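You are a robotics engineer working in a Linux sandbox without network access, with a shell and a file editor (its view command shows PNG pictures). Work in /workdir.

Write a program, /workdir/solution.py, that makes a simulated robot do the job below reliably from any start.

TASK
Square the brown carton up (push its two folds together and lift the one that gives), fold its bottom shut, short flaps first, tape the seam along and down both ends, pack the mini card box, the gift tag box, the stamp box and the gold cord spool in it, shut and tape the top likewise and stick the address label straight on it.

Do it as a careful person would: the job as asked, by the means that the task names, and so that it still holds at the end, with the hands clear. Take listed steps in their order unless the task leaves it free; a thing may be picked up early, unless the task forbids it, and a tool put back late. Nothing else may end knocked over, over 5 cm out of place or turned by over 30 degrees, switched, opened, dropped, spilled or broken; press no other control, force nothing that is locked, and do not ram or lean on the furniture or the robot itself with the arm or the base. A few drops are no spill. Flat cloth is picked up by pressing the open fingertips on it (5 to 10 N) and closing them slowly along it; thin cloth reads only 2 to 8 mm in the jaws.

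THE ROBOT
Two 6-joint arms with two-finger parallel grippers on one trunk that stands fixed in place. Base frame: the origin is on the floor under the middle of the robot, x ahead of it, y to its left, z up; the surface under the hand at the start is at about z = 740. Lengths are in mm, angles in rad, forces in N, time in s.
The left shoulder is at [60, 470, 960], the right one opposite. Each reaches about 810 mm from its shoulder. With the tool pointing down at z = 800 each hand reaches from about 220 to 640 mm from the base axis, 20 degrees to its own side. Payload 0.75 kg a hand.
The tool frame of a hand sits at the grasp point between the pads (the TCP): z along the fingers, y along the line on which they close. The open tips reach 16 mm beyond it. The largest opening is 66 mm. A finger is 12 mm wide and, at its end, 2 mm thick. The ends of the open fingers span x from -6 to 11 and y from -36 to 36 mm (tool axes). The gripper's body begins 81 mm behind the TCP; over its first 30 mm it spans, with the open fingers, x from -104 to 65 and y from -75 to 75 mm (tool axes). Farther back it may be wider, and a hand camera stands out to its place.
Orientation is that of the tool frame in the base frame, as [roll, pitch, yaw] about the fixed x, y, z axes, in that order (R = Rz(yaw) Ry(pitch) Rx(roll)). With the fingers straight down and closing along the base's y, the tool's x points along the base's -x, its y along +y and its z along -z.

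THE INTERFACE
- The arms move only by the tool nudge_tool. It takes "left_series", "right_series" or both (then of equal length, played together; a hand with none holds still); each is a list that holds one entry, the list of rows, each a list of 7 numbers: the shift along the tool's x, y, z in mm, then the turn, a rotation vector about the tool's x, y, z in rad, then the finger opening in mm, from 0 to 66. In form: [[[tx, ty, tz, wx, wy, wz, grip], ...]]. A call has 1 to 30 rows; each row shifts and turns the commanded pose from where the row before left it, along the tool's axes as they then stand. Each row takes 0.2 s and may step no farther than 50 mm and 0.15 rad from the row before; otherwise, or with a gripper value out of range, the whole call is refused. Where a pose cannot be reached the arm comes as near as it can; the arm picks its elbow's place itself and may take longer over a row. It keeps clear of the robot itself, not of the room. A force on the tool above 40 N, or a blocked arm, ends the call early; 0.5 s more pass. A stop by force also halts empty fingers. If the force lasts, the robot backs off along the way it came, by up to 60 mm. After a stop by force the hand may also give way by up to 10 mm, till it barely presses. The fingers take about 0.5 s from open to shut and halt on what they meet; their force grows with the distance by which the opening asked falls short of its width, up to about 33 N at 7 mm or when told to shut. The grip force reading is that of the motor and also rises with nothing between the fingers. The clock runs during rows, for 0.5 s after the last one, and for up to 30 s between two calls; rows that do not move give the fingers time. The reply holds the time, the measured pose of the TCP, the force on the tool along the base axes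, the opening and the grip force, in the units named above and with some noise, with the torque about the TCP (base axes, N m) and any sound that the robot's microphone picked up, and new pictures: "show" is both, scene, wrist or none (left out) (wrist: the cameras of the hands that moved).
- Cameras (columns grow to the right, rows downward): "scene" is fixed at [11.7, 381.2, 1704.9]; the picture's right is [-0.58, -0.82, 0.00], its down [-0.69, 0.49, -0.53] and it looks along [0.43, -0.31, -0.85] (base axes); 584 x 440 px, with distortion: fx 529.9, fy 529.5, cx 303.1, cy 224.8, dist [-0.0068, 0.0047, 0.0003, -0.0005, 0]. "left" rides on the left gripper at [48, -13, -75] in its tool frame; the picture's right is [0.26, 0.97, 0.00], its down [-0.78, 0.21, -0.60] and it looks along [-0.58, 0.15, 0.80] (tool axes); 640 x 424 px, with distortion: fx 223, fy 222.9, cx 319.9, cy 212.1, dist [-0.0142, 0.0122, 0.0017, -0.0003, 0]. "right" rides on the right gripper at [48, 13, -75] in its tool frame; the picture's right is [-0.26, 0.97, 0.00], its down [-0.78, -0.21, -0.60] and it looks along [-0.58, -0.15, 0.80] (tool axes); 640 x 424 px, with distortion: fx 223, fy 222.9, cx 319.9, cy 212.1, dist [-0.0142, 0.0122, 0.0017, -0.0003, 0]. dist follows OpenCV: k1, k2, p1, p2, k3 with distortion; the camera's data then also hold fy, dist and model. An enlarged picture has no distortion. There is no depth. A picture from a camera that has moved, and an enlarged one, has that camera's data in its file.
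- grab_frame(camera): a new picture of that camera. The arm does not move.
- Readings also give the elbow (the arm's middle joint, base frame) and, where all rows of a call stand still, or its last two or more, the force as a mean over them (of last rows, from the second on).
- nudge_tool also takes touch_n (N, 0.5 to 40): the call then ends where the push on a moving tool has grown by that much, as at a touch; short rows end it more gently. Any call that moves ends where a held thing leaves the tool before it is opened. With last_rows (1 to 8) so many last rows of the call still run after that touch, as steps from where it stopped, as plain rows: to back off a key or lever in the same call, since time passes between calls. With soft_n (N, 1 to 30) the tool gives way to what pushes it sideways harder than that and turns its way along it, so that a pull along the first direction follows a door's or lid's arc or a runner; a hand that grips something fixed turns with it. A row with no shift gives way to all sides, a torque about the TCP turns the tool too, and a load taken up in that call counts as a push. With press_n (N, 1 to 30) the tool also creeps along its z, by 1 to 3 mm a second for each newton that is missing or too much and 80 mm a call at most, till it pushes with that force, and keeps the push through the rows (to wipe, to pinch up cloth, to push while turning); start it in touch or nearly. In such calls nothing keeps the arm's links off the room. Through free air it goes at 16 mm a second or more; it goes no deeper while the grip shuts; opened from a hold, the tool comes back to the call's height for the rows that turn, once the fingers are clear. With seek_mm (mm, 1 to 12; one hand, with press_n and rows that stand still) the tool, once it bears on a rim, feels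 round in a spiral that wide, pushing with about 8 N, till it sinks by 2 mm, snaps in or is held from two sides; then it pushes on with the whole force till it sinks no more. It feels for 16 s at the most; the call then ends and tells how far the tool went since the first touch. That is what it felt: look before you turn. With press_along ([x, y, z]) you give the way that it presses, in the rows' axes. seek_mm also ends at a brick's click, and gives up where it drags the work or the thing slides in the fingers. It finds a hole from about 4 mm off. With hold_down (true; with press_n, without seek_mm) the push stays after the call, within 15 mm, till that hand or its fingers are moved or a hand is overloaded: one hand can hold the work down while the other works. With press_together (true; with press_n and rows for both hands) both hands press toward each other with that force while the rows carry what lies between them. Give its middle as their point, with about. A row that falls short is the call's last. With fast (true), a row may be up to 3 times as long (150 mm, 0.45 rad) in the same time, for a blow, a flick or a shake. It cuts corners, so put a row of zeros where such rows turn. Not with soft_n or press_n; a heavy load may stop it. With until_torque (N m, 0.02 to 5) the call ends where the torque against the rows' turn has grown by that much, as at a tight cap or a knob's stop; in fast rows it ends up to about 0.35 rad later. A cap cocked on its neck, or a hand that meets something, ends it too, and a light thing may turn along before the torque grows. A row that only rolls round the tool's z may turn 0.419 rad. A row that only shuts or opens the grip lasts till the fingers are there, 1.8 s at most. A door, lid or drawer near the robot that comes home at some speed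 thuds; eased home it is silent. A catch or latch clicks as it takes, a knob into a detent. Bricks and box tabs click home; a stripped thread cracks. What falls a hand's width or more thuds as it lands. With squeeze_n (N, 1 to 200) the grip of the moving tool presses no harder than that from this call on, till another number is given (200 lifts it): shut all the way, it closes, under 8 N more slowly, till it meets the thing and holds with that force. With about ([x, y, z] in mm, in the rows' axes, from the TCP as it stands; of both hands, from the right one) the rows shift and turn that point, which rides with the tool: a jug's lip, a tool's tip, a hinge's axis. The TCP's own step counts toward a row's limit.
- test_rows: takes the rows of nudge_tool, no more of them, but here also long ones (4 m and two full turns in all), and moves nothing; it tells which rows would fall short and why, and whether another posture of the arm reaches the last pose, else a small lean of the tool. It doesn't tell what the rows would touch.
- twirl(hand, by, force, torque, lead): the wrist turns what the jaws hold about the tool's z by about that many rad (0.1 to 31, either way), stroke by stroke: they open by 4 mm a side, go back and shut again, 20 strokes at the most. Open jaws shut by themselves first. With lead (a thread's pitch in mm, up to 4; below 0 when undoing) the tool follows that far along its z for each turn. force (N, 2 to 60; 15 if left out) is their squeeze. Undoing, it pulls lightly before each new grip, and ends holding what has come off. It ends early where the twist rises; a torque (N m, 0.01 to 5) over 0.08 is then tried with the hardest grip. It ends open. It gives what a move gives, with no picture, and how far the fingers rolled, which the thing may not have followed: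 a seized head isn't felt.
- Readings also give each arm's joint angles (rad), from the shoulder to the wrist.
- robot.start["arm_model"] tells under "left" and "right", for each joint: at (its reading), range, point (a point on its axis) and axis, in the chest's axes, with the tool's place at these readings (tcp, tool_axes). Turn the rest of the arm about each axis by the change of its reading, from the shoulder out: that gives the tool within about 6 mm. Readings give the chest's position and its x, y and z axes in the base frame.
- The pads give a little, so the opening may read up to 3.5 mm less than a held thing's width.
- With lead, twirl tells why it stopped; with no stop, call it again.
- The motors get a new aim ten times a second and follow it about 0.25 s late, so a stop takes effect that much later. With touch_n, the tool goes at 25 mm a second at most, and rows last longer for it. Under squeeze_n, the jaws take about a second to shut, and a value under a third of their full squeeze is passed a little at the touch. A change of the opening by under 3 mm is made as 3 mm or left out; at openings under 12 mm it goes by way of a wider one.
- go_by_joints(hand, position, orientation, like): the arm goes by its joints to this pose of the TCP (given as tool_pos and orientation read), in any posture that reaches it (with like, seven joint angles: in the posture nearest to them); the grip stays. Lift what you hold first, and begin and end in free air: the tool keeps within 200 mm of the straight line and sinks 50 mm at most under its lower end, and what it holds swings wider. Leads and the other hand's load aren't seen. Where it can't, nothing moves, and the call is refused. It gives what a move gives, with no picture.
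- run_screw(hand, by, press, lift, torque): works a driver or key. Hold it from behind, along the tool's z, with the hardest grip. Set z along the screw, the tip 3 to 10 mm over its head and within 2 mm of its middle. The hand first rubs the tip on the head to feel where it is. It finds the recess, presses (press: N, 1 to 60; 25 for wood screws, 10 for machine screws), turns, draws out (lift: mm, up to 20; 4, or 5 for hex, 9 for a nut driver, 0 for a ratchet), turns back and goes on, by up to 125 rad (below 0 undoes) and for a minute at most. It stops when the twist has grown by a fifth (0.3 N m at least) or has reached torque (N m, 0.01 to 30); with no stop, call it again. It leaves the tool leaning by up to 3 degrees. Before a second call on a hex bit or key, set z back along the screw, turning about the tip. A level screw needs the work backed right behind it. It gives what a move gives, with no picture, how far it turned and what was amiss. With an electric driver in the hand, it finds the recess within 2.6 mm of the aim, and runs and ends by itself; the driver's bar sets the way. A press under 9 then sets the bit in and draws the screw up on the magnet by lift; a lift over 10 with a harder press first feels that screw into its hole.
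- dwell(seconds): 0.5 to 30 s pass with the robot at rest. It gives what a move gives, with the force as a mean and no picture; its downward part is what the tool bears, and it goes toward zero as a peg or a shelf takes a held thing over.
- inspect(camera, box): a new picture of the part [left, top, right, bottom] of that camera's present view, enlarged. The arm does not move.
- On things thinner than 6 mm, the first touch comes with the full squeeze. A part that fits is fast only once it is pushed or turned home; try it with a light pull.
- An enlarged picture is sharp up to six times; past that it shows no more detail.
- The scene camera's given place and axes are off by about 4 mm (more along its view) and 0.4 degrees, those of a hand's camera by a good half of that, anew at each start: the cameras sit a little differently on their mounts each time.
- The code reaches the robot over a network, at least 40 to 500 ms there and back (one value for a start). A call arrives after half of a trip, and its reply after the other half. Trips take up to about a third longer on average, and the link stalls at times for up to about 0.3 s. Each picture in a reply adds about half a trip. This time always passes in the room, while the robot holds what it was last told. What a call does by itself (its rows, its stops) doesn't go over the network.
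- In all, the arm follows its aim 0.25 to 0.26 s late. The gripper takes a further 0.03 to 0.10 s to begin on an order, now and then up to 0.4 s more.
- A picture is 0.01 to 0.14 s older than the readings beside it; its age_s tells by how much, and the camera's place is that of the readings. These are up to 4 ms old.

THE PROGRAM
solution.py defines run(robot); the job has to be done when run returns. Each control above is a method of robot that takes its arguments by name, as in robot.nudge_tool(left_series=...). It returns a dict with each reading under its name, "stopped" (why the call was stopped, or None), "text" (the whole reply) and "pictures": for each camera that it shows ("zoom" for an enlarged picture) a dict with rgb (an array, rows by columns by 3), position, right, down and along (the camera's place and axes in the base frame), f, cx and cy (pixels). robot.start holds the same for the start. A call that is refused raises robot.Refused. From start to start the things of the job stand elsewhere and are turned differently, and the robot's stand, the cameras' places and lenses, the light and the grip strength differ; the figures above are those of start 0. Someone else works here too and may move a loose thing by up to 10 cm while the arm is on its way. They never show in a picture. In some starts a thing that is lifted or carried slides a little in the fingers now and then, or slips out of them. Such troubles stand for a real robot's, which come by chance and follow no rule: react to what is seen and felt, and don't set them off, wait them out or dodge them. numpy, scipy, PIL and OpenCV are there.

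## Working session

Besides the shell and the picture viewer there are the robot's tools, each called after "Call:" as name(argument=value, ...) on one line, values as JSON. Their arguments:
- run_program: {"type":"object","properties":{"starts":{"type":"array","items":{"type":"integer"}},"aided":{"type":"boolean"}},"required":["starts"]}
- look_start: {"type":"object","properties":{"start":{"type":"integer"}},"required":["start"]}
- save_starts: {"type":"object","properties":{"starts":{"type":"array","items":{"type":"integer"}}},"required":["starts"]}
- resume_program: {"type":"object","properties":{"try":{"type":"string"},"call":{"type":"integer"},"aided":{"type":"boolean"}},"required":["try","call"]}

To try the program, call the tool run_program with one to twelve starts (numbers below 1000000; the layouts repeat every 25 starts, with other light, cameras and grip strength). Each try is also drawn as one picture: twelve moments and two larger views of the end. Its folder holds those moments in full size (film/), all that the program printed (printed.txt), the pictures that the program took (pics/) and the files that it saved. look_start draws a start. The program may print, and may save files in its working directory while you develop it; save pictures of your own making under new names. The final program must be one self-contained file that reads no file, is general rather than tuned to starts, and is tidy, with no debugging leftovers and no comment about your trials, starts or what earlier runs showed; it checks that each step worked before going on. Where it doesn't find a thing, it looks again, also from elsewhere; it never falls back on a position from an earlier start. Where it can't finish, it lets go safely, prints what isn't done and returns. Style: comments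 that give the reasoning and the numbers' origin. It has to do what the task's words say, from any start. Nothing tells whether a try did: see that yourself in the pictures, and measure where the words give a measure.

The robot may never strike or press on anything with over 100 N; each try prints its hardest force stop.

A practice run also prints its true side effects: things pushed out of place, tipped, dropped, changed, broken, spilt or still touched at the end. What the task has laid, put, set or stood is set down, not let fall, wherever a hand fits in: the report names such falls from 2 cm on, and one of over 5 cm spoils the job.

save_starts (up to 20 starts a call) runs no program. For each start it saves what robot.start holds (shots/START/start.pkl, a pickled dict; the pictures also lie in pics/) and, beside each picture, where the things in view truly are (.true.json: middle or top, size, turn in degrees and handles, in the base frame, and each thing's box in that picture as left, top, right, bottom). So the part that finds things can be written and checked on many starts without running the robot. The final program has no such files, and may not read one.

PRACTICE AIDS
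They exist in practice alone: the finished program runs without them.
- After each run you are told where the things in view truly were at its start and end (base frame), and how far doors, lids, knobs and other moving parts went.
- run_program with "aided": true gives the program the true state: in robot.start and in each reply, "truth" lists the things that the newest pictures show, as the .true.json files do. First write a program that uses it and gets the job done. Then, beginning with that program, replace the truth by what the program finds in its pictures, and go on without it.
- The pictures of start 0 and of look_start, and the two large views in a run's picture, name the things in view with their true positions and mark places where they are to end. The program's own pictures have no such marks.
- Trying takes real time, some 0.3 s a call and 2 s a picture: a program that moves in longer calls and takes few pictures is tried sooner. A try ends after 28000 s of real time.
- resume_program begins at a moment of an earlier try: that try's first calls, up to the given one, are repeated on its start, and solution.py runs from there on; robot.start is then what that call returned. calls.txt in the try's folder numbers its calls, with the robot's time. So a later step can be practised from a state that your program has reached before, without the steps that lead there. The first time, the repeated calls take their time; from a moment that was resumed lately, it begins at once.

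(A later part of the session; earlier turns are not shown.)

```bash
cd /workdir && cat src/d_cal.py src/e_plan.py
```

```text
# ---------------------------------------------------------------------------
# Calibration. The joint readings are off by constant angles and every camera sits a little off its stated
# place. The leaflet is rich in corners and stands still, so all cameras look at it, the hands from six
# postures each, and the errors are those that make all rays to the same corner meet.
# ---------------------------------------------------------------------------
LEAFLET_MIDDLE_Z = TABLE + 130      # it leans back about 25 degrees behind the work place
LEAFLET_LEAN = 25 * DEG
# Camera place, row of the picture that sees the leaflet (degrees below its middle) and roll of the view,
# for the left hand; the right one mirrors them. They spread all six joint angles widely.
SURVEY = [((320, 450, 1150), -30, -80), ((250, 430, 1240), 10, -70), ((280, 130, 1070), -30, -10),
          ((420, 210, 1240), -30, 10), ((300, 260, 1190), -30, 70), ((410, 370, 1190), -30, 100)]


def gaze(arm, eye, target, row, roll):
    """Tool pose that puts its camera at `eye` and sees `target` at the given row angle, clear of the fingers."""
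    seen = arm.camera[:3, :3] @ unit([-0.03 * arm.chain.side, np.tan(row), 1])
    R = axes(np.asarray(target, float) - eye, x=-Z) @ rz(roll) @ axes(seen, x=X).T
    return pose(eye - R @ arm.camera[:3, 3], R)


def find_leaflet(view):
    """Middle of the dark print on white that stands behind the work place."""
    rgb = view.rgb.astype(np.float32)
    grey = rgb.mean(-1)
    paper = cv2.morphologyEx(rgb, cv2.MORPH_CLOSE, np.ones((5, 5)))
    white = (paper[..., 2] > 0.68 * paper[..., 0]) & (paper.mean(-1) > np.median(grey))
    rows, columns = np.nonzero(white & (grey < 0.85 * paper.mean(-1)))
    P = view.hit(np.c_[columns, rows], LEAFLET_MIDDLE_Z)
    P = P[(P[:, 0] > 600) & (P[:, 0] < 1050) & (np.abs(P[:, 1]) < 400)]
    if len(P) < 30:
        return np.array([800.0, 0.0, LEAFLET_MIDDLE_Z])
    return np.median(P, 0)


def leaflet_tracks(views, middle):
    """Pixels of the same leaflet corners in many views: arrays of corner number, view number and pixel."""
    u, v = np.meshgrid(np.arange(-330, 330, 0.8), np.arange(-260, 260, 0.8))
    plane = middle - u[..., None] * Y - v[..., None] * np.array([np.sin(LEAFLET_LEAN), 0, np.cos(LEAFLET_LEAN)])
    sift = cv2.SIFT_create(2500, contrastThreshold=0.02)
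    maps, flats, keys = [], [], []
    for view in views:
        # Drawn onto the leaflet's rough plane, all views look alike whatever their slant.
        maps.append(view.project(plane).astype(np.float32))
        grey = sample(cv2.cvtColor(view.rgb, cv2.COLOR_RGB2GRAY), maps[-1]).astype(np.float32)
        flats.append(np.clip(grey * 220 / max(np.percentile(grey, 97), 20), 0, 255).astype(np.uint8))
        mask = cv2.erode(view.holds(maps[-1]).astype(np.uint8), np.ones((9, 9))) * (cv2.blur(flats[-1], (21, 21)) > 60)
        points, codes = sift.detectAndCompute(flats[-1], mask.astype(np.uint8))
        keys.append((np.array([p.pt for p in points], np.float32), codes))

    def link(a, b):
        if min(len(keys[a][0]), len(keys[b][0])) < 20:
            return None, []
        pairs = cv2.BFMatcher().knnMatch(keys[a][1], keys[b][1], k=2)
        i, j = np.array([(m.queryIdx, m.trainIdx) for m, n in pairs if m.distance < 0.8 * n.distance], int).reshape(-1, 2).T
        H, good = cv2.findHomography(keys[a][0][i], keys[b][0][j], cv2.RANSAC, 2.5) if len(i) > 12 else (None, None)
        return (H, keys[a][0][i[good.ravel() > 0]]) if H is not None and good.sum() >= 15 else (None, [])

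    def detail(image):
        image = image.astype(np.float32)
        wide = cv2.GaussianBlur(image, (0, 0), 7)
        return np.clip(128 + 200 * (cv2.GaussianBlur(image, (0, 0), 1.0) - wide) / (wide + 25), 0, 255).astype(np.uint8)

    richest = np.argsort([-len(k[0]) * (view.name != "scene") for k, view in zip(keys, views)])[:3]
    links = max(([link(a, b) for b in range(len(views))] for a in richest),
                key=lambda found: sum(np.sqrt(len(p)) for _, p in found) - np.sqrt(max(len(p) for _, p in found)))
    first = int(np.argmax([len(p) for _, p in links]))
    shared = np.concatenate([p for k, (_, p) in enumerate(links) if k != first and len(p)] or [np.zeros((0, 2))])
    if len(shared) < 60:
        raise Trouble("the cameras found too little in common to calibrate the arms")
    mask = np.zeros(u.shape, np.uint8)
    mask[tuple(shared[:, ::-1].astype(int).T)] = 1
    base = detail(flats[first])
    corners = cv2.goodFeaturesToTrack(base, 160, 0.02, 14, mask=cv2.dilate(mask, np.ones((17, 17))), blockSize=9)
    tracks = []
    for k, (H, _) in enumerate(links):
        if H is None:
            continue
        over = detail(cv2.warpPerspective(flats[k], H, u.shape[::-1], flags=cv2.INTER_LINEAR | cv2.WARP_INVERSE_MAP))
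        moved, found, _ = cv2.calcOpticalFlowPyrLK(base, over, corners, None, winSize=(25, 25), maxLevel=1)
        places = sample(maps[k], cv2.perspectiveTransform(moved, H)[:, 0])
        for n, (a, b) in enumerate(zip(corners[:, 0], moved[:, 0])):
            patches = [cv2.getRectSubPix(image, (25, 25), tuple(map(float, p))) for image, p in ((base, a), (over, b))]
            if found[n] and np.linalg.norm(a - b) < 8 and cv2.matchTemplate(*patches, cv2.TM_CCOEFF_NORMED)[0, 0] > 0.8:
                tracks.append((n, k, *places[n]))
    tracks = np.array(tracks)
    tracks = tracks[np.bincount(tracks[:, 0].astype(int))[tracks[:, 0].astype(int)] >= 4]
    return np.unique(tracks[:, 0], return_inverse=True)[1], tracks[:, 1].astype(int), tracks[:, 2:]


def adjust(rig, views, angles, tracks):
    """Bundle adjustment: sets joint offsets and camera mounts, and returns the corners and the rays' miss (mm)."""
    corner, seen_in, pixels = tracks
    local = np.zeros((len(corner), 3))
    for k, view in enumerate(views):
        local[seen_in == k] = view.rays(pixels[seen_in == k]) @ view.T[:3, :3]
    stated = camera_pose(rig.lenses["scene"])
    # Expected size of each error, from the robot's description; then a small error of each single view,
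    # for the arm's flex. A view counts as much as some 20 corners, since its corners err together.
    one_arm = np.r_[np.array([1.5, 1.2, 1.2, 4, 3, 4]) * DEG, [2.0] * 3, [0.25 * DEG] * 3]
    spread = np.r_[one_arm, one_arm, 3, 3, 5, [0.4 * DEG] * 3, np.tile([0.06 * DEG] * 3, len(views))]
    weight = np.sqrt(20 / np.maximum(np.bincount(seen_in), 20))[seen_in] / 0.15

    def misses(x):
        x = x * spread
        cameras = []
        for view, q, wobble in zip(views, angles, x[30:].reshape(-1, 3)):
            if view.name == "scene":
                T = stated @ pose(x[24:27], rot(x[27:30]))
            else:
                arm, e = rig.arms[view.name], x[12 * HANDS.index(view.name):]
                T = arm.chain.forward(q + e[:6]) @ arm.camera @ pose(e[6:9], rot(e[9:12])) @ pose(R=rot(wobble))
            cameras.append(T)
        cameras = np.array(cameras)[seen_in]
        d, eye = np.einsum("nij,nj->ni", cameras[:, :3, :3], local), cameras[:, :3, 3]
        across = np.eye(3) - d[:, :, None] * d[:, None, :]
        A, b = np.zeros((corner.max() + 1, 3, 3)), np.zeros((corner.max() + 1, 3))
        np.add.at(A, corner, across * trust[:, None, None])
        np.add.at(b, corner, np.einsum("nij,nj->ni", across, eye) * trust[:, None])
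        points = np.linalg.solve(A + 1e-9 * np.eye(3), b[..., None])[..., 0]
        return np.einsum("nij,nj->ni", across, points[corner] - eye), points

    x, trust = np.zeros(len(spread)), np.ones(len(corner))
    for _ in range(4):
        x = least_squares(lambda x: np.r_[(misses(x)[0] * (weight * np.sqrt(trust))[:, None]).ravel(), x], x,
                          method="lm", max_nfev=5 * len(x)).x
        miss = np.linalg.norm(misses(x)[0], axis=1)
        trust = 1 / (1 + (miss / (2.5 * np.median(miss))) ** 4)
    points = misses(x)[1]
    x = x * spread
    for k, h in enumerate(HANDS):
        arm, e = rig.arms[h], x[12 * k:]
        arm.aim_q = arm.aim_q + e[:6] - arm.offset
        arm.offset, arm.mount = e[:6], pose(e[6:9], rot(e[9:12]))
    rig.scene_pose = stated @ pose(x[24:27], rot(x[27:30]))
    return points, np.median(miss)


def calibrate(rig):
    """Returns points of the leaflet."""
    middle = find_leaflet(rig.look("scene"))
    outline = middle + np.array([[s * 65, t * 220, s * 140] for s in (-1, 1) for t in (-1, 1)])
    views, angles = [], []
    for h, arm in rig.arms.items():
        # Rows count from the commanded pose, which the readings do not tell; a move to a given pose fixes it.
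        rig.jump(h, arm.q - [0, 0.05, 0, 0, 0, 0])
    for number, (eye, row, roll) in enumerate(SURVEY):
        goals = {}
        for h, arm in rig.arms.items():
            side = arm.chain.side
            T = gaze(arm, np.array(eye) * [1, side, 1], middle, row * DEG, side * roll * DEG)
            goals[h] = [arm.chain.inverse(T, flip=False)]
        rig.play(rig.rows_of(**goals))
        rig.call("dwell", seconds=0.6)      # a picture is older than its readings, so the arms must be at rest
        for h in HANDS + ("scene",) * (number in (0, 2)):
            views.append(rig.look(h, outline, margin=1.0))
            angles.append(rig.arms[h].read_q if h != "scene" else None)
    tracks = leaflet_tracks(views, middle)
    counts = np.bincount(tracks[1], minlength=len(views))
    points, miss = adjust(rig, views, angles, tracks)
    for h in HANDS:
        if sum(n >= 15 for n, view in zip(counts, views) if view.name == h) < 4 or miss > 1.0:
            raise Trouble("the %s arm could not be calibrated" % h)
    return points


# ---------------------------------------------------------------------------
# Keeping clear. An arm is covered by balls, everything else by boxes (pose, half size).
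# ---------------------------------------------------------------------------
TIP = 16.0      # the fingertips reach this far beyond the TCP


def tip_pose(point, R):
    """Tool pose that has the middle of its fingertips at this point."""
    return pose(np.asarray(point, float) - TIP * R[:, 2], R)


def box(T, low, high):
    """The box between two corners given in the frame T."""
    low, high = np.array(low, float), np.array(high, float)
    return T @ pose((low + high) / 2), np.abs(high - low) / 2


def box_corners(boxes):
    signs = np.array([[i, j, k] for i in (-1, 1) for j in (-1, 1) for k in (-1, 1)])
    return np.concatenate([at(T, signs * half) for T, half in boxes])


def hand_balls(width, side):
    """Rows of x, y, z, radius (tool frame) and the clearance wanted, which is least near the fingertips."""
    balls = []
    for back in (9, 16, 25, 36, 50, 66, 82):
        # Seen in the hand cameras: a finger widens and thickens by 0.39 mm for each mm behind its tip.
        wide, thick = min(4 + 0.39 * back, 28), min(2 + 0.39 * back, 26)
        balls += [(i * (wide - thick / 2), j * (width + thick) / 2, TIP - back, thick / 2, 0.12 * (back - 9))
                  for i in (-1, 0, 1) for j in (-1, 1)]
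    balls += [(x, y, -86, 14, 10) for x in (-8, 8) for y in (-62, -40, -14, 14, 40, 62)]               # rail
    balls += [(56, -13 * side, -81, 15, 10), (35, -13 * side, -95, 14, 10)]                            # camera
    balls += [(x, y, z, 20, 10) for x in (-50, -74, -98) for y in (-9, 9) for z in (-108, -132)]       # bracket
    balls += [(0, 0, -120, 28, 12), (0, 0, -160, 38, 12), (0, 0, -200, 44, 12)]                        # wrist
    return np.array(balls, float)


def arm_balls(arm, Q, width=None):
    """Middles (postures x balls x 3), radii and wanted clearances of an arm and of what it carries."""
    chain, Q = arm.chain, np.atleast_2d(Q)
    hand = hand_balls(arm.grip if width is None else width, chain.side)
    if arm.carried is not None:
        hand = np.vstack([hand, arm.carried])
    upper = Rotation.from_euler("ZY", np.c_[Q[:, 0], Q[:, 1] + chain.crook]).as_matrix()
    fore = Rotation.from_euler("ZY", np.c_[Q[:, 0], Q[:, 1] + Q[:, 2]]).as_matrix()
    R = fore @ Rotation.from_euler("ZYZ", Q[:, 3:]).as_matrix()
    elbow = chain.shoulder + chain.upper * upper[:, :, 2]
    wrist = elbow + chain.fore * fore[:, :, 2]
    share = np.linspace(0, 0.84, 6)[None, :, None]
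    middles = np.concatenate([wrist[:, None] + (hand[:, :3] + chain.hand * Z) @ R.transpose(0, 2, 1),
                              elbow[:, None] + share * (wrist - elbow)[:, None]], 1)
    return middles, np.r_[hand[:, 3], [42.0] * 6], np.r_[hand[:, 4], [15.0] * 6]


class Obstacles:
    def __init__(self, boxes, other=None):
        """other: the balls of the other arm, as arm_balls gives them for one posture."""
        self.frames = np.array([inv(T)[:3] for T, _ in boxes])
        self.halves = np.array([half for _, half in boxes])
        self.other = other

    def distance(self, P):
        """From each point to the nearest obstacle; below zero inside one."""
        local = (P @ self.frames[:, :, :3].reshape(-1, 3).T).reshape(P.shape[:-1] + (-1, 3)) + self.frames[:, :, 3]
        beyond = np.abs(local) - self.halves
        d = (np.linalg.norm(np.maximum(beyond, 0), axis=-1) + np.minimum(beyond.max(-1), 0)).min(-1)
        if self.other is not None:
            middles, radii, _ = self.other
            apart = cdist(P.reshape(-1, 3), middles[0]) - radii - 12     # the robot keeps a margin to itself
            d = np.minimum(d, apart.min(-1).reshape(d.shape))
        return d

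    def crowding(self, balls):
        """For each posture, by how much (mm) the arm comes nearer than it should."""
        middles, radii, wanted = balls
        return (radii + wanted - self.distance(middles)).max(-1)


def leans(z, spread, step=10):
    """Directions up to `spread` degrees from z, each with a cost that is 1 at 30 degrees."""
    R = axes(z, x=[0.3, 0.1, 1])
    return [((tilt / 30) ** 2, R @ rz(a) @ ry(tilt * DEG) @ Z) for tilt in np.arange(0, spread + 1, step)
            for a in np.linspace(0, 2 * np.pi, max(1, round(360 * np.sin(tilt * DEG) / step)), endpoint=False)]


def stances(z, spread, closing=None, step=10):
    """Tool rotations that lean from z, with costs; they close as nearly as can be along `closing`, or any way."""
    if closing is not None:
        return [(cost, axes(d, y=s * np.asarray(closing))) for cost, d in leans(z, spread, step) for s in (1, -1)]
    return [(cost, axes(d, x=[0.3, 0.1, 1]) @ rz(a * DEG)) for cost, d in leans(z, spread, step) for a in range(0, 360, 30)]


def strain(chain, q):
    """Cost of a posture near a joint stop, near the stretched arm or with the wrist straight."""
    room = min(chain.room(q), q[4] - 8 * DEG) / DEG
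    return 100.0 if room < 4 else max(0.0, 18 - room) ** 2 / 150


def choose(arm, options, path, scenes, width=None, limit=12.0):
    """The best of the options (cost, choice): path(choice) gives tool poses, each to keep clear of its scene.

    Returns the cost and the choice; 3 mm of missing clearance cost as much as a lean of 30 degrees.
    """
    best, chosen, known = limit, None, {}

    def rate(k, T):
        key = (k, T.round(3).tobytes())      # many options share their first or their last pose
        if key not in known:
            q = arm.chain.inverse(T, flip=False)
            cost = strain(arm.chain, q)
            if cost < best:
                scene = scenes if isinstance(scenes, Obstacles) else scenes[k]
                cost += max(0.0, scene.crowding(arm_balls(arm, q, width))[0]) / 3
            known[key] = cost, q
        return known[key]

    for cost, choice in sorted(options, key=lambda option: option[0]):
        if cost >= best:
            break
        poses, worst, Q = path(choice), 0.0, {}
        for k in [0, len(poses) - 1] + list(range(1, len(poses) - 1)):
            extra, Q[k] = rate(k, poses[k])
            worst = max(worst, extra)
            if cost + worst >= best:
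                break
        else:
            steps = np.abs(np.diff([Q[k] for k in sorted(Q)], axis=0))
            cost += worst + 0.03 * np.abs(Q[0] - arm.aim_q).sum() + 0.1 * steps.sum() + 100 * (steps > 1.2).any()
            if cost < best:
                best, chosen = cost, choice
    return best, chosen


def route(arm, goal, scene):
    """Postures through which the arm gets to the goal; away from both ends it keeps 15 mm more than wanted."""
    start = arm.aim_q
    ends = arm_balls(arm, [start, goal])
    spare = -scene.crowding(ends) - 1

    def free(a, b):
        balls = arm_balls(arm, np.linspace(a, b, int(np.abs(a - b).max() / 0.035) + 3))
        away = np.linalg.norm(balls[0][:, None] - ends[0][None], axis=-1).max(-1)
        return all(-scene.crowding(balls) >= np.minimum(15, (spare + 0.08 * away).min(-1)))

    def length(*postures):
        return sum(np.linalg.norm((a - b) * [1, 1, 1, 0.4, 0.4, 0.3]) for a, b in zip(postures, postures[1:]))

    if free(start, goal):
        return [goal]
    dice = np.random.default_rng(0)
    for scatter in (0.25, 0.5):
        # Ways round lie mostly above the straight way, where shoulder and elbow are drawn up.
        stops = start + dice.uniform(-0.1, 1.1, (120, 1)) * (goal - start) + scatter * dice.normal([0, -0.7, -0.4, 0, 0, 0], 1, (120, 6))
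        stops = sorted((q for q in stops if arm.chain.room(q) > 0.1 and q[4] > 0.25), key=lambda q: length(start, q, goal))
        outs, ins = [], []
        for q in stops:
            out, home = free(start, q), free(q, goal)
            if out and home:
                return [q, goal]
            outs += [q] * out
            ins += [q] * home
        for a, b in sorted(((a, b) for a in outs for b in ins), key=lambda pair: length(start, *pair, goal))[:60]:
            if free(a, b):
                return [a, b, goal]
    raise Trouble("the %s arm finds no free way" % arm.name)
```

```bash
cd /workdir && cat src/f_things.py src/h_job.py
```

```text
# ---------------------------------------------------------------------------
# The things. Their sizes were measured in enlarged pictures.
# ---------------------------------------------------------------------------
BOARD = 3.5
LONG, SHORT, FLAP = 220.0, 160.0, 80.0
WALL_HALF = (47.0, 50.5)        # half height of the short and of the long walls: the long flaps shut over the short ones


class Carton:
    """Four walls round the z axis of the frame T: 0 and 2 are the short ones, at +x and -x, 1 and 3 the long ones.

    skew is the angle between neighbouring walls (90 degrees when square). folds[end, wall] is how far a flap is
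    folded in; end 0 is at +z, and that is always the end being worked on.
    """

    def __init__(self, T, skew, folds):
        self.T, self.skew, self.folds = T, skew, np.array(folds, float)

    def but(self, T=None, skew=None, folds=None):
        """A copy with these changes; folds gives new angles of end 0 by wall."""
        other = Carton(self.T if T is None else T, self.skew if skew is None else skew, self.folds)
        for wall, angle in (folds or {}).items():
            other.folds[0, wall] = angle
        return other

    def upended(self):
        """The same carton with its ends' numbers swapped, by half a turn of the frame about x."""
        return Carton(self.T @ pose(R=rx(np.pi)), np.pi - self.skew, self.folds[::-1][:, [0, 3, 2, 1]])

    def wall(self, i):
        """Frame in the middle of a wall's board: x points outward, y along the wall."""
        R = rz((self.skew - np.pi / 2, np.pi / 2)[i % 2] + np.pi * (i // 2))
        middle = (LONG / 2 * X, SHORT / 2 * level(self.skew))[i % 2] * (1, -1)[i // 2]
        return self.T @ pose(middle + R[:, 0] * BOARD / 2, R)

    def flap(self, i, angle=None, end=0):
        """Frame in the middle of a flap's fold: x points out of its outer face, z to its free edge."""
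        angle = self.folds[end, i] if angle is None else angle
        return self.wall(i) @ pose(R=rx(np.pi * end)) @ pose(WALL_HALF[i % 2] * Z, ry(-angle))

    def boxes(self):
        plates = []
        for i in range(4):
            half = (SHORT, LONG)[i % 2] / 2
            plates.append((self.wall(i), np.array([BOARD / 2, half, WALL_HALF[i % 2]])))
            plates += [box(self.flap(i, end=end), [-BOARD / 2, BOARD - half, 0], [BOARD / 2, half - BOARD, FLAP]) for end in (0, 1)]
        return plates

    def middle(self):
        """Middle of gravity."""
        plates = self.boxes()
        return np.average([T[:3, 3] for T, _ in plates], 0, [half.prod() for _, half in plates])

    def floor(self):
        """Frame on the table under the wall that the carton lies on: x along it, y toward the top flaps."""
        return pose([*self.wall(3)[:2, 3], TABLE], rz(heading(self.T[:3, 0])))

    def on_table(self, clear=0.0):
        return self.but(T=shifted(self.T, (TABLE + clear - box_corners(self.boxes())[:, 2].min()) * Z))


def lying_carton(floor, skew, folds=np.zeros((2, 4))):
    """The carton on a long wall, bottom flaps toward the robot."""
    return Carton(floor @ pose(SHORT / 2 * np.array([np.cos(skew), 0, np.sin(skew)]) + BOARD * Z, rx(np.pi / 2)), skew, folds)


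# The tape gun's frame: origin in the middle of its roller, x from the handle to the roller, z along the roller,
# upward as it lies on its side.
ROLLER = 11.8
GUN_HEIGHT = 30.0
GUN_ROLL = np.array([-104.5, 58.5, 0])


def gun_boxes(G):
    return [box(G, [-160, 4, -30], [-50, 113, 29]), box(G, [-60, -14, -30], [13, 40, 26]), box(G, [-302, 19, -19], [-160, 43, 17])]


def gun_balls():
    """As hand_balls, in the gun's frame; the roller itself is left out, since it is meant to touch."""
    rim = [(*(GUN_ROLL + 40 * level(a))[:2], z, 15, 6) for a in np.arange(8) * np.pi / 4 for z in (-15, 14)]
    return np.array(rim + [(x, 31, 0, 19, 8) for x in (-200, -230, -260, -285)] + [(-38, 12, z, 16, 2) for z in (-14, 10)], float)

# ---------------------------------------------------------------------------
# The job.
# ---------------------------------------------------------------------------
GIVE = 1.8      # mm by which an aim must lie beyond a surface for each newton of push


class Job:
    def __init__(self, robot):
        self.rig = Rig(robot)
        self.carton = None
        self.things = {"table": [box(np.eye(4), [-300, -1500, TABLE - 200], [1500, 1500, TABLE])],
                       "stand": [box(np.eye(4), [-300, -640, 0], [172, 640, 835])]}

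    # -- Getting about ------------------------------------------------------

    def scene(self, carton=None, without=(), more=(), other=None):
        """What an arm has to keep clear of; other is (hand, pose or None) for the other arm."""
        carton = carton or self.carton
        boxes = [b for name, some in self.things.items() if name not in without for b in some] + list(more)
        if carton is not None and "carton" not in without:
            boxes += carton.boxes()
        if other is not None:
            arm = self.rig.arms[other[0]]
            other = arm_balls(arm, arm.aim_q if other[1] is None else arm.chain.inverse(other[1], flip=False))
        return Obstacles(boxes, other)

    def pick(self, hand, options, path, scenes, what, width=0.0):
        cost, choice = choose(self.rig.arms[hand], options, path, scenes, width)
        if choice is None:
            raise Trouble("the %s hand has no room to %s" % (hand, what))
        NOTE("pick", what, hand, cost, choice)
        if cost > 3: WHY(self.rig.arms[hand], path(choice), scenes, width)
        return choice

    def travel(self, **poses):
        """Bring the hands to these poses by free ways: both at once, unless they would meet."""
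        rig = self.rig
        goals = {h: rig.arms[h].chain.inverse(T, flip=False) for h, T in poses.items()}
        if len(goals) == 2:
            joints = rig.rows_of(**{h: route(rig.arms[h], q, self.scene()) for h, q in goals.items()})
            (a, radii_a, _), (b, radii_b, _) = (arm_balls(rig.arms[h], joints[h]) for h in HANDS)
            apart = np.array([(cdist(p, q) - radii_a[:, None] - radii_b).min() for p, q in zip(a, b)])
            if apart.min() > min(40, apart[0] - 1, apart[-1] - 1):
                return self.ran(rig.play(joints))
        for h, q in goals.items():
            way = route(rig.arms[h], q, self.scene(other=(HANDS[h == "left"], None)))
            self.ran(rig.play(rig.rows_of(**{h: way})))

    def ran(self, through):
        if not through:
            raise Trouble("an arm met something that it should not have")

    def approach(self, back=50.0, speed=100.0, **poses):
        """Travel to just behind these poses, then go in along the fingers."""
        self.travel(**{h: T @ pose(-back * Z) for h, T in poses.items()})
        self.ran(self.rig.move(speed=speed, rest=1, **poses))

    def park(self, *hands):
        """Hands up and out to their sides."""
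        down = axes(-Z, x=-X)
        self.travel(**{h: pose([300, self.rig.arms[h].chain.side * 470, 1060], down) for h in hands or HANDS})

    # -- Squaring -----------------------------------------------------------

    def square_up(self):
        rig, C = self.rig, self.carton.floor()
        way = C[:3, :3]
        # skew, distance of the fingertip from the fold that stays down, elevation of the fingers (degrees, mm, degrees)
        sweep = np.array([[0, 148, 55], [10, 147, 53], [20, 146, 50], [35, 143, 44], [50, 140, 38], [65, 138, 33],
                          [80, 138, 30], [92, 138, 30], [104, 138, 32], [116, 138, 35]], float)
        scenes = [self.scene(lying_carton(C, max(2, skew) * DEG)) for skew in sweep[:, 0]]

        def pin(R, y=-128.5, z=BOARD + 1.5):
            return tip_pose(at(C, [35, y, z]), R)

        def lifting(choice, preload=True):
            place, steep, bearing, side = choice
            poses = []
            for skew, r, elevation in sweep:
                elevation = (elevation + steep * max(0, 1 - skew / 50)) * DEG
                z = way @ (np.cos(elevation) * level(np.pi - bearing * DEG) - np.sin(elevation) * Z)
                r = r if preload else max(r, 166 - skew / 8)
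                point = [LONG / 2, place, -1 if preload else 3] + ry(-skew * DEG) @ [r, 0, -BOARD * np.sin(skew * DEG)]
                poses.append(tip_pose(at(C, point), axes(z, y=side * Z)) @ pose([0, side * OPEN / 2, 0]))
            return poses

        options = stances(way @ [0, 1, -1], 30, closing=Z, step=5)
        R = self.pick("left", options, lambda R: [pin(R)] * len(scenes), scenes, "hold the carton down")
        options = [((abs(place + 35) / 60) ** 2 + (steep / 20) ** 2 + (bearing / 40) ** 2, (place, steep, bearing, side))
                   for place in (-72, -55, -35, 0, 35, 70) for steep in (0, 7, 14, 20) for bearing in range(-20, 51, 10) for side in (1, -1)]
        choice = self.pick("right", options, lambda c: lifting(c, False), scenes, "lift the fold", OPEN)
        arc = lifting(choice)
        outside = shifted(arc[0], way @ [22, 0, 8])
        rig.left.grip, rig.right.grip = 0, OPEN
        self.travel(left=pin(R, -160, 45), right=shifted(outside, 70 * Z))
        rig.move(left=pin(R, -148, 10), right=outside, speed=80)
        rig.move(left=pin(R, -148, -6), speed=25, rest=2)
        height = lambda: at(rig.left.now, TIP * Z)[2] - TABLE
        floor = height()
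        rig.move(left=[pin(R, -148, floor + 4.5), pin(R, -139, floor + 4.5)], speed=20, rest=2)
        error = height() - floor - 4.5
        NOTE("floor", floor, error)
        rig.move(left=pin(R, -123, floor + 4.5 - error), speed=20, rest=1)
        NOTE("in", height() - floor)
        rig.move(left=pin(R, -122, floor - 11), speed=20, rest=1)
        NOTE("down", height() - floor)
        TELL(self, "pin")
        rig.move(right=[shifted(outside, -9 * Z), arc[0]], speed=25, rest=1)
        TELL(self, "wedge")
        rig.move(right=arc[1:3], speed=40, rest=1)
        TELL(self, "20")
        rig.move(right=arc[3:5], speed=60, rest=1)
        TELL(self, "50")
        rig.move(right=arc[5:8], speed=60, rest=1)
        TELL(self, "92")
        self.arc, self.C, self.R = arc, C, R

    # -- Turning the carton -------------------------------------------------

    def facing(self, pair, *cartons):
        """Which of the two walls of a pair each hand works on: the one that looks toward its shoulder."""
        toward = sum(c.wall(pair)[:3, 0] @ Y for c in cartons or [self.carton])
        return {"left": pair + 2 * (toward < 0), "right": pair + 2 * (toward >= 0)}

    def carry(self, pair, spot, cartons):
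        """Pinch two walls between the shut fingertips, at this spot (y and z of the carton), and take them along."""
        rig, walls = self.rig, self.facing(pair, *cartons)
        scenes = [self.scene(c) for c in cartons]
        spins = [wrap(heading(c.T[:3, 0]) - heading(cartons[0].T[:3, 0])) for c in cartons]

        def holding(hand, choice, depth=0.0):
            R, follow = choice
            point = [BOARD / 2 + 2 - depth, spot[0] * (1, -1)[walls[hand] // 2], spot[1]]
            return [tip_pose(at(c.wall(walls[hand]), point), rz(follow * spin) @ R) for c, spin in zip(cartons, spins)]

        choices = {}
        for h, wall in walls.items():
            options = []
            for follow in (1, 0.5, 0)[:1 + 2 * (abs(spins[-1]) > 0.2)]:
                inward = rz((1 - follow) * spins[-1] / 2) @ -cartons[0].wall(wall)[:3, 0]
                options += [(cost + 0.2 * (1 - follow), (R, follow)) for cost, R in stances(inward - 0.35 * Z, 45, step=15)]
            choices[h] = self.pick(h, options, lambda c: holding(h, c), scenes, "take hold of the carton")
            rig.arms[h].grip = 0
        self.approach(back=40, **{h: holding(h, c, -10)[0] for h, c in choices.items()})
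        rig.settle(*HANDS, tries=1)
        paths = {h: holding(h, c, 6 * GIVE) for h, c in choices.items()}
        rig.move(speed=30, rest=1, **{h: p[0] for h, p in paths.items()})
        TELL(self, "squeezed")
        for k in range(1, len(cartons), 3):
            rig.move(speed=80, **{h: p[k:k + 3] for h, p in paths.items()})
            TELL(self, "  plan %s" % np.round(cartons[min(k + 2, len(cartons) - 1)].T[2, :3] / DEG), cartons[min(k + 2, len(cartons) - 1)])
        rig.move(speed=40, rest=1, **{h: shifted(p[-1], -2 * Z) for h, p in paths.items()})
        self.carton = cartons[-1]
        away = {h: holding(h, c, -10)[-1] for h, c in choices.items()}
        rig.move(speed=60, **{h: [T, T @ pose(-40 * Z)] for h, T in away.items()})
        self.carton = TELL(self, "turned")

    def roll(self, rising, reach, place, bearing):
        """A quarter turn about the long axis, after which the way `rising` (carton's frame) points up.

        Two fingertips make a free pivot. They hold the short walls `reach` mm off the middle of gravity, so the
        lifted carton tips by its own weight, till it hangs a little beyond the angle at which its lowest edge passes
        under the pivot. That edge is then set on the table, and the carton is rolled over it.
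        """
        carton = self.carton
        up = np.round(carton.T[2, :3])
        corners, middle = at(inv(carton.T), box_corners(carton.boxes())), at(inv(carton.T), carton.middle())
        edge = corners[np.argmin(corners @ (up + rising))]
        for hang in np.arange(40, 90) * DEG:
            pivot = middle + reach * (rising + up / np.tan(hang))
            if hang > np.arctan2((pivot - edge) @ rising, (pivot - edge) @ up) + 16 * DEG:
                break
        axis = np.cross(rising, up)
        spin = rz(wrap(bearing - heading(carton.T[:3, 0])))
        last = carton.but(T=pose([*place, 0], spin @ carton.T[:3, :3] @ rot(axis * np.pi / 2))).on_table()
        landing = [last.but(T=last.T @ turn_about(edge, axis * (a - np.pi / 2))) for a in np.linspace(hang - 6 * DEG, np.pi / 2, 4)]
        ahead = at(last.T, pivot) - at(landing[0].T, pivot)
        hanging = shifted(last.T @ turn_about(edge, axis * (hang - np.pi / 2)), -ahead * [0.8, 0.8, 0])
        lifting = []
        for s in np.linspace(0, 1, 7)[1:]:
            R = rz(s * heading(spin[:, 0])) @ carton.T[:3, :3] @ rot(axis * s * hang)
            way = (1 - s) * at(carton.T, pivot) + s * at(hanging, pivot)
            lifting.append(carton.but(T=pose(way - R @ pivot, R)).on_table(14 * (s == 1)))
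        NOTE("roll", pivot, hang / DEG)
        self.carry(0, pivot[1:], [carton] + lifting + landing)

    def slew(self, pair, place, bearing):
        """Turn and shift the standing carton, hung from above its middle."""
        T, spin = self.carton.T, wrap(bearing - heading(self.carton.T[:3, 0]))
        steps = [self.carton.but(T=pose(T[:3, 3] + s * np.r_[place - T[:2, 3], 0] + lift * Z, rz(s * spin) @ T[:3, :3]))
                 for s, lift in [(0, 0)] + [(s, 6) for s in np.linspace(0, 1, 6)] + [(1, 0)]]
        self.carry(pair, (0, 28 * np.sign(T[2, 2])), steps)

    # -- Flaps --------------------------------------------------------------

    def plan_fold(self, pair, angles):
        """Tool poses for both hands that push a pair of flaps through these angles (degrees)."""
        carton, walls, paths = self.carton, self.facing(pair), {}
        fence = box(carton.wall(pair) @ pose(-(LONG, SHORT)[pair] / 2 * X), [-3, -300, -100], [0, 300, 400])
        scenes = [self.scene(carton.but(folds={pair: a * DEG, pair + 2: a * DEG}), more=[fence]) for a in angles]
        for h, wall in walls.items():
            W = carton.wall(wall)[:3, :3]

            def pushing(choice):
                R, rise, reach, aside = choice
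                return [tip_pose(at(carton.flap(wall, a * DEG), [BOARD / 2 + 2, aside, reach]),
                                 rot(W[:, 1] * -rise * DEG * max(0, a) / angles[-1]) @ R) for a in angles]

            options = [(cost + rise / 100 + (62 - reach) / 40 + abs(aside) / 40, (R, rise, reach, aside))
                       for cost, R in stances(W @ [-0.75, 0, -1], 30, step=15) for rise in (0, 20) for reach in (62, 45) for aside in (0, -25, 25)]
            paths[h] = pushing(self.pick(h, options, pushing, scenes, "fold a flap"))
        return paths
```

```bash
cd /workdir && cat src/x_dev.py src/x_truth.py src/x_exp.py src/x_main.py b.sh dry.py fake.py off.py mont.py
```

```text
import re, pickle, os, sys, json, traceback, time as _time
np.set_printoptions(linewidth=200, suppress=True, precision=2)
_dbg = []
def DEBUG(d): _dbg.append(d)
class Spy:
    """Counts calls and keeps the newest truth."""
    def __init__(self, robot, n=0):
        self._r, self.n, self.start, self.Refused, self.truth, self.log = robot, n, robot.start, robot.Refused, {}, []
        self._take(robot.start)
    def _take(self, r):
        self.last = r
        if 'time_s' in r: self.t = r['time_s']
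        if r.get('pictures'):
            self.fresh = {t['name']: t for t in r.get('truth') or []}
            self.truth.update(self.fresh)
    def __getattr__(self, name):
        f = getattr(self._r, name)
        def g(**kw):
            r = f(**kw); self.n += 1; self._take(r)
            extra = [l for l in r['text'].split('\n') if not re.fullmatch(r'stops so far: \d+, the hardest at \d+ N', l) and not l.startswith(('left_', 'right_', 'time_s', 'chest', 'left joints', 'right joints'))]
            if name == 'nudge_tool' and extra: print('   [call %d] %s' % (self.n, ' | '.join(extra)[:300]))
            return r
        return g
def dump(obj):
    if isinstance(obj, (Rig, Arm, Chain, View)) or type(obj).__name__ in ('Job', 'Carton', 'Gun'):
        return ('#obj', type(obj).__name__, {k: dump(v) for k, v in obj.__dict__.items() if k not in ('robot', 'left', 'right')})
    if isinstance(obj, dict): return {k: dump(v) for k, v in obj.items()}
    if isinstance(obj, (list, tuple)): return type(obj)(dump(v) for v in obj)
    return obj
def undump(d):
    if isinstance(d, tuple) and len(d) == 3 and isinstance(d[0], str) and d[0] == '#obj':
        o = object.__new__(globals()[d[1]]); o.__dict__.update(undump(d[2]))
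        if d[1] == 'Rig': o.left, o.right = o.arms['left'], o.arms['right']
        return o
    if isinstance(d, dict): return {k: undump(v) for k, v in d.items()}
    if isinstance(d, (list, tuple)): return type(d)(undump(v) for v in d)
    return d

def checkpoint(job, name):
    """Save the state so that a later run can resume here."""
    n = job.rig.robot.n
    pickle.dump(dump(dict(job=job, n=n, truth=job.rig.robot.truth)), open('ck_%s.pkl' % name, 'wb'))
    print('== checkpoint %s at call %d, t=%.1f' % (name, n, job.rig.robot.t))
def restore(robot, run, name):
    d = undump(pickle.load(open('/workdir/runs/%s/ck_%s.pkl' % (run, name), 'rb')))
    job = d['job']; job.rig.robot = Spy(robot, d['n']); job.rig.robot.truth = d['truth'] | job.rig.robot.truth
    for h, a in job.rig.arms.items():
        was = a.read_q; a.read(robot.start)
        if np.abs(was - a.read_q).max() > 0.01: print('!! resume mismatch', h, was, a.read_q)
    return job
def keep(name, obj): pickle.dump(dump(obj), open(name + '.pkl', 'wb'))
def tell(rig, label='', look=True):
    """Print the carton's true state."""
    if look: rig.look('scene')
    T = rig.robot.fresh; s = label + ' [%d]' % rig.robot.n
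    if 'brown carton' in T: c = T['brown carton']; s += ' C %s yaw %s tilt %s' % (c['centre'], c['yaw'], c['tilt'])
    if 'brown carton inside' in T: s += ' in %s' % T['brown carton inside']['top']
    for n, t in sorted(T.items()):
        if 'now' in t and abs(t['now']) > 0.5 and n not in ('brown carton back wall',): s += ' %s=%d' % (''.join(w[0] if w not in ('back',) else 'K' for w in n.split()[2:]), t['now'])
    for h, a in rig.arms.items(): s += ' |%s d%s F%s w%.0f' % (h[0], np.round(a.now[:3, 3] - a.aim[:3, 3]), np.round(a.force), a.width)
    print(s)
def gun_truth(rig):
    t = rig.robot.fresh.get('red tape gun'); return t and {k: t[k] for k in ('centre', 'yaw', 'tilt', 'handles') if k in t}

WALLS = ('right', 'back', 'left', 'front')
def sym(c, k):
    """the 4 relabelings of a carton (each is its own inverse)"""
    if k & 1: c = c.upended()
    if k & 2: c = Carton(c.T @ pose(R=rz(np.pi)), c.skew, c.folds[:, [2, 3, 0, 1]])
    return c
def true_carton(guess, T):
    def res(x, c0):
        c = Carton(c0.T @ pose(x[:3], rot(x[3:6] / 100)), c0.skew + x[6] / 100, c0.folds); r = [x * 0.003]
        for i, w in enumerate(WALLS):
            t = T.get('brown carton' if i == 3 else 'brown carton %s wall' % w)
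            if t: r.append(c.wall(i)[:3, 3] - t['centre'])
            if t and 'axis' in t: r.append(30 * np.cross(c.T[:3, 2], t['axis']))
            if t and i in (0, 2): r.append([2 * (c.skew / DEG - t['now'])])
            if t and i == 1: r.append([2 * (180 - c.skew / DEG - t['now'])])
            for e, n in enumerate(('bottom', 'top')):
                t = T.get('brown carton %s %s flap' % (w, n))
                if t: r += [c.flap(i, end=e)[:3, 3] - t['pivot'], 0.5 * (at(c.flap(i, t['now'] * DEG, e), [0, 0, 40]) - t['centre'])]
        return np.concatenate(r)
    fits = [(least_squares(res, np.zeros(7), args=(sym(guess, k),), method='lm' if len(res(np.zeros(7), guess)) > 7 else 'trf'), k) for k in range(4)]
    f, k = min(fits, key=lambda f: f[0].cost + 1e-3 * (f[0].x ** 2).sum()); c0 = sym(guess, k); x = f.x
    c = Carton(c0.T @ pose(x[:3], rot(x[3:6] / 100)), c0.skew + x[6] / 100, c0.folds); seen = np.zeros((2, 4))
    for i, w in enumerate(WALLS):
        for e, n in enumerate(('bottom', 'top')):
            t = T.get('brown carton %s %s flap' % (w, n))
            if t: c.folds[e, i] = t['now'] * DEG; seen[e, i] = 1
    return sym(c, k), sym(Carton(c.T, c.skew, seen), k).folds, f.cost
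def cstr(c, seen=np.ones((2, 4))):
    f = lambda e: ','.join('%d' % round(a / DEG) if s else '?' for a, s in zip(c.folds[e], seen[e]))
    return 'K%s hd %.0f up%s skew %.0f F0[%s] F1[%s]' % (np.round(c.T[:3, 3]), heading(c.T[:3, 0]) / DEG, np.round(c.T[2, :3] / DEG), c.skew / DEG, f(0), f(1))
def TELL(job, label, guess=None, look=True):
    rig = job.rig
    if look: rig.look('scene')
    c, seen, cost = true_carton(guess or job.carton, rig.robot.fresh)
    s = '%s [%d] %s' % (label, rig.robot.n, cstr(c, seen)) + (' cost %.0f' % cost if cost > 12 else '')
    for h, a in rig.arms.items(): s += ' |%s d%s w%.0f' % (h[0], np.round(a.now[:3, 3] - a.aim[:3, 3]), a.width)
    print(re.sub(r'\.(?=[ \]])', '', re.sub(r' +', ' ', s)).replace('[ ', '[').replace('-0 ', '0 ').replace('-0]', '0]'))
    return c
def NOTE(*a):
    def f(v):
        if isinstance(v, np.ndarray) and v.shape == (3, 3): return 'z%s y%s' % (np.round(v[:, 2], 2), np.round(v[:, 1], 2))
        if isinstance(v, tuple): return '(' + ','.join(f(u) for u in v) + ')'
        return '%.2f' % v if isinstance(v, float) else str(v)
    print('  ', *map(f, a))
def true_things(job, T):
    fr = lambda t: pose([*t['centre'][:2], TABLE], rz(t['yaw'] * DEG))
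    for n, k, top in (('goods tray', 'tray', 40), ('label feeder', 'feeder', 78), ('shirt basket', 'basket', 125)):
        if n in T: s = np.array(T[n]['size']) / 2; job.things[k] = [box(fr(T[n]), [-s[0], -s[1], 0], [s[0], s[1], top])]
    if 'red tape gun' in T: job.G = fr(T['red tape gun']) @ pose([142, -48.5, 30]); job.things['gun'] = gun_boxes(job.G)
    if 'brown carton' in T and job.carton is None: job.carton = lying_carton(fr(T['brown carton']), 2 * DEG)
def leaflet_box(job, P):
    m = np.median(P, 0); n = np.linalg.svd(P - m)[2][2]; n *= -np.sign(n[0])
    job.things['leaflet'] = [box(pose(m, axes(n, y=Z)), [-230, -170, -5], [230, 170, 5])]
def WHY(arm, poses, scenes, width=0.0):
    Q = []
    for T in poses: Q.append(arm.chain.inverse(T, flip=False))
    M, r, w = arm_balls(arm, Q, width); out = []
    for k, (m, q) in enumerate(zip(M, Q)):
        sc = scenes if isinstance(scenes, Obstacles) else scenes[k]
        s = r + w - sc.distance(m); i = s.argmax()
        if s[i] > 1 or strain(arm.chain, q) > 0.3: out.append('#%d short %.0f ball%s at%s strain %.1f%s' % (k, s[i], np.round(at(inv(poses[k]), m[i])).astype(int), np.round(m[i]).astype(int), strain(arm.chain, q), np.round(q / DEG).astype(int)))
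    for o in out[:4]: print('      ', re.sub(' +', ' ', o))
def tip(p,z,x=None,y=None): return tip_pose(p,axes(z,x=x,y=y))
def gunpose(p,eps,t=-X):
    a=np.cross(Z,t); return pose(p,axes(a,x=-(np.cos(eps*DEG)*t+np.sin(eps*DEG)*Z)))
def gerr(job):
    rig=job.rig; g=gun_truth(rig); G=rig.right.now@inv(job.H)
    if g:
        c,h=at(inv(G),g['centre']),at(inv(G),g['handles'][0]); d=c-h
        print('      gun err',np.round(c-[-142,48.5,-1]),'swivel %.1f pry %.1f'%(np.arctan2(d[2],d[0])/DEG,np.arctan2(d[1],d[0])/DEG-10.25),'roller',np.round(G[:3,3]))
def run(robot):
    job=restore(robot,'027_start10','open'); rig=job.rig
    L=rig.left.now
    rig.move(left=[shifted(L,[-3,0,3]),shifted(L,[-60,0,60])],right=rig.right.aim@pose(-40*Z),speed=60)
    job.carton=TELL(job,'free')
    job.roll(Z,32,[460,-20],-90*DEG)
    checkpoint(job,'up')
    A=[-10,15,30,50,70,90,105,120]
    P=job.plan_fold(0,A)
    rig.left.grip=rig.right.grip=0
    job.approach(**{h:p[0] for h,p in P.items()})
    for k in range(1,len(A)):
        rig.move(speed=50,rest=2,**{h:p[k] for h,p in P.items()}); TELL(job,'a%d'%A[k])
    rig.call('dwell',seconds=4); TELL(job,'held')
    rig.move(speed=80,rest=2,**{h:p[-1]@pose(-90*Z) for h,p in P.items()}); job.carton=TELL(job,'off')
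    rig.look('scene',box_corners(job.carton.boxes()))
    checkpoint(job,'short')
python3 build.py a_geom.py b_kin.py c_rig.py d_cal.py e_plan.py f_things.py h_job.py x_dev.py x_truth.py x_exp.py x_main.py
# dry run of x_main without physics
exec(open('/workdir/fake.py').read())
class _R: n=0; t=0; truth={}; fresh={}
def restore(robot,run,name):
    d=load('/workdir/runs/%s/ck_%s.pkl'%(run,name)); job=d['job']; job.rig.__class__=FakeRig; job.rig.robot=_R(); job.rig.robot.truth=d['truth']; return job
def checkpoint(job,name): print('ck',name,'rows',getattr(job.rig,'rows',0))
def keep(*a): pass
def gerr(job): pass
exec(open('/workdir/src/x_main.py').read())
t=_time.time(); run(None); print('cpu %.1f'%(_time.time()-t))
# a stand-in robot without physics: arms go exactly where told. For checking plans offline.
exec(open('/workdir/off.py').read())
class FakeRig(Rig):
    def call(self, control, **kw): return {'stopped': None}
    def look(self, *a, **k): return None
    def play(self, joints, **o):
        n = len(next(iter(joints.values()))); self.rows = getattr(self, 'rows', 0) + n + 4 * int(np.ceil(n / 30))
        for h, qs in joints.items():
            a = self.arms[h]
            for q in qs:
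                if a.chain.room(q) < 0.02: print('  !! limit', h, np.round(q / DEG)); break
            for p, q in zip([a.aim_q] + list(qs), qs):
                if np.abs(p - q).max() > 0.3: print('  !! jump', h, np.round(p / DEG), np.round(q / DEG)); break
            a.aim_q = qs[-1]; a.read_q = qs[-1] - a.offset
        return True
def fakejob(n):
    start = pickle.load(open('/workdir/shots/%d/start.pkl' % n, 'rb'))
    class R: pass
    r = R(); r.start = start; job = Job(r); job.rig.__class__ = FakeRig
    T = {}
    for f in glob.glob('/workdir/shots/%d/pics/000_*.true.json' % n):
        for t in json.load(open(f))['things']: T[t['name']] = t
    if 'brown carton' not in T: return None
    c = T['brown carton']
    T.setdefault('red tape gun', dict(centre=[c['centre'][0] + 15, c['centre'][1] - 365, 0], yaw=0))
    if 'address label' in T: l = T['address label']; T.setdefault('label feeder', dict(centre=[l['centre'][0] + 25, l['centre'][1] - 5, 0], yaw=l['yaw'], size=[120, 118, 75]))
    true_things(job, T); job.truth = T
    job.things['leaflet'] = [box(pose([max(770, c['centre'][0] + 340), 0, 873], axes([-0.9, 0, 0.42], y=Z)), [-300, -150, -5], [300, 150, 5])]
    return job
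def TELL(job, label, guess=None, look=True): return guess or job.carton
# offline access to the library
import os
for _p in sorted(os.listdir('/workdir/src')):
    if _p.endswith('.py') and (_p[0]<'x' or _p in('x_dev.py','x_truth.py','x_exp.py')): exec(compile(open('/workdir/src/'+_p).read(),'/workdir/src/'+_p,'exec'))
def load(p): return undump(pickle.load(open(p,'rb')))
def save(name,ims,cols=3,scale=1):
    H=max(i.shape[0] for i in ims); W=max(i.shape[1] for i in ims)
    ims=[cv2.copyMakeBorder(i,0,H-i.shape[0],0,W-i.shape[1],0) for i in ims]
    while len(ims)%cols: ims.append(np.zeros((H,W,3),np.uint8))
    m=np.vstack([np.hstack(ims[i:i+cols]) for i in range(0,len(ims),cols)])
    if scale!=1: m=cv2.resize(m,None,fx=scale,fy=scale,interpolation=cv2.INTER_AREA if scale<1 else cv2.INTER_CUBIC)
    cv2.imwrite('/workdir/v/'+name+'.png',m[:,:,::-1])
def dots(im,uv,c=(0,255,255),r=1):
    for u in np.reshape(uv,(-1,2)):
        if abs(u).max()<3e3: cv2.circle(im,(int(u[0]*16),int(u[1]*16)),int(r*16),c,-1,cv2.LINE_AA,4)
import glob
if 'Job' not in globals():
    class Job: pass
def pic(path,rig,name):
    from dv import loadpic
    p=loadpic(path)
    if name=='scene': return View(p,rig.scene_pose,name)
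    a=rig.arms[name]; q=a.chain.inverse(camera_pose(p)@inv(a.camera),flip=False)
    return View(p,a.chain.forward(q+a.offset)@a.camera@a.mount,name)
def rect(v,T,xr,yr,st=0.5,grid=20):
    """view drawn on the x-y plane of T, with a grid"""
    u,w=np.meshgrid(np.arange(xr[0],xr[1],st),np.arange(yr[1],yr[0],-st)); im=sample(v.rgb,v.project(at(T,np.stack([u,w,0*u],-1)))).copy()
    ov=im.copy()
    for x in range(int(np.ceil(xr[0]/grid))*grid,xr[1],grid):
        c=int((x-xr[0])/st); ov[:,c]=(0,255,255); cv2.putText(im,str(x),(c+1,10),0,0.33,(255,255,255),1)
    for y in range(int(np.ceil((yr[0]+1)/grid))*grid,yr[1]+1,grid):
        c=int((yr[1]-y)/st); ov[c]=(0,255,255); cv2.putText(im,str(y),(1,c-1),0,0.33,(255,255,255),1)
    return cv2.addWeighted(im,0.75,ov,0.25,0)
import sys, cv2, numpy as np
# usage: mont.py out cols scale files...
out=sys.argv[1]; cols=int(sys.argv[2]); sc=float(sys.argv[3])
ims=[]
for f in sys.argv[4:]:
    im=cv2.imread(f)
    im=cv2.resize(im,None,fx=sc,fy=sc,interpolation=cv2.INTER_AREA if sc<1 else cv2.INTER_CUBIC)
    cv2.putText(im,f.split('/')[-1][:-4],(3,14),0,0.5,(0,255,255),1)
    ims.append(im)
H=max(i.shape[0] for i in ims); W=max(i.shape[1] for i in ims)
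ims=[cv2.copyMakeBorder(i,0,H-i.shape[0],0,W-i.shape[1],0) for i in ims]
while len(ims)%cols: ims.append(np.zeros((H,W,3),np.uint8))
cv2.imwrite(out,np.vstack([np.hstack(ims[i:i+cols]) for i in range(0,len(ims),cols)]))
```

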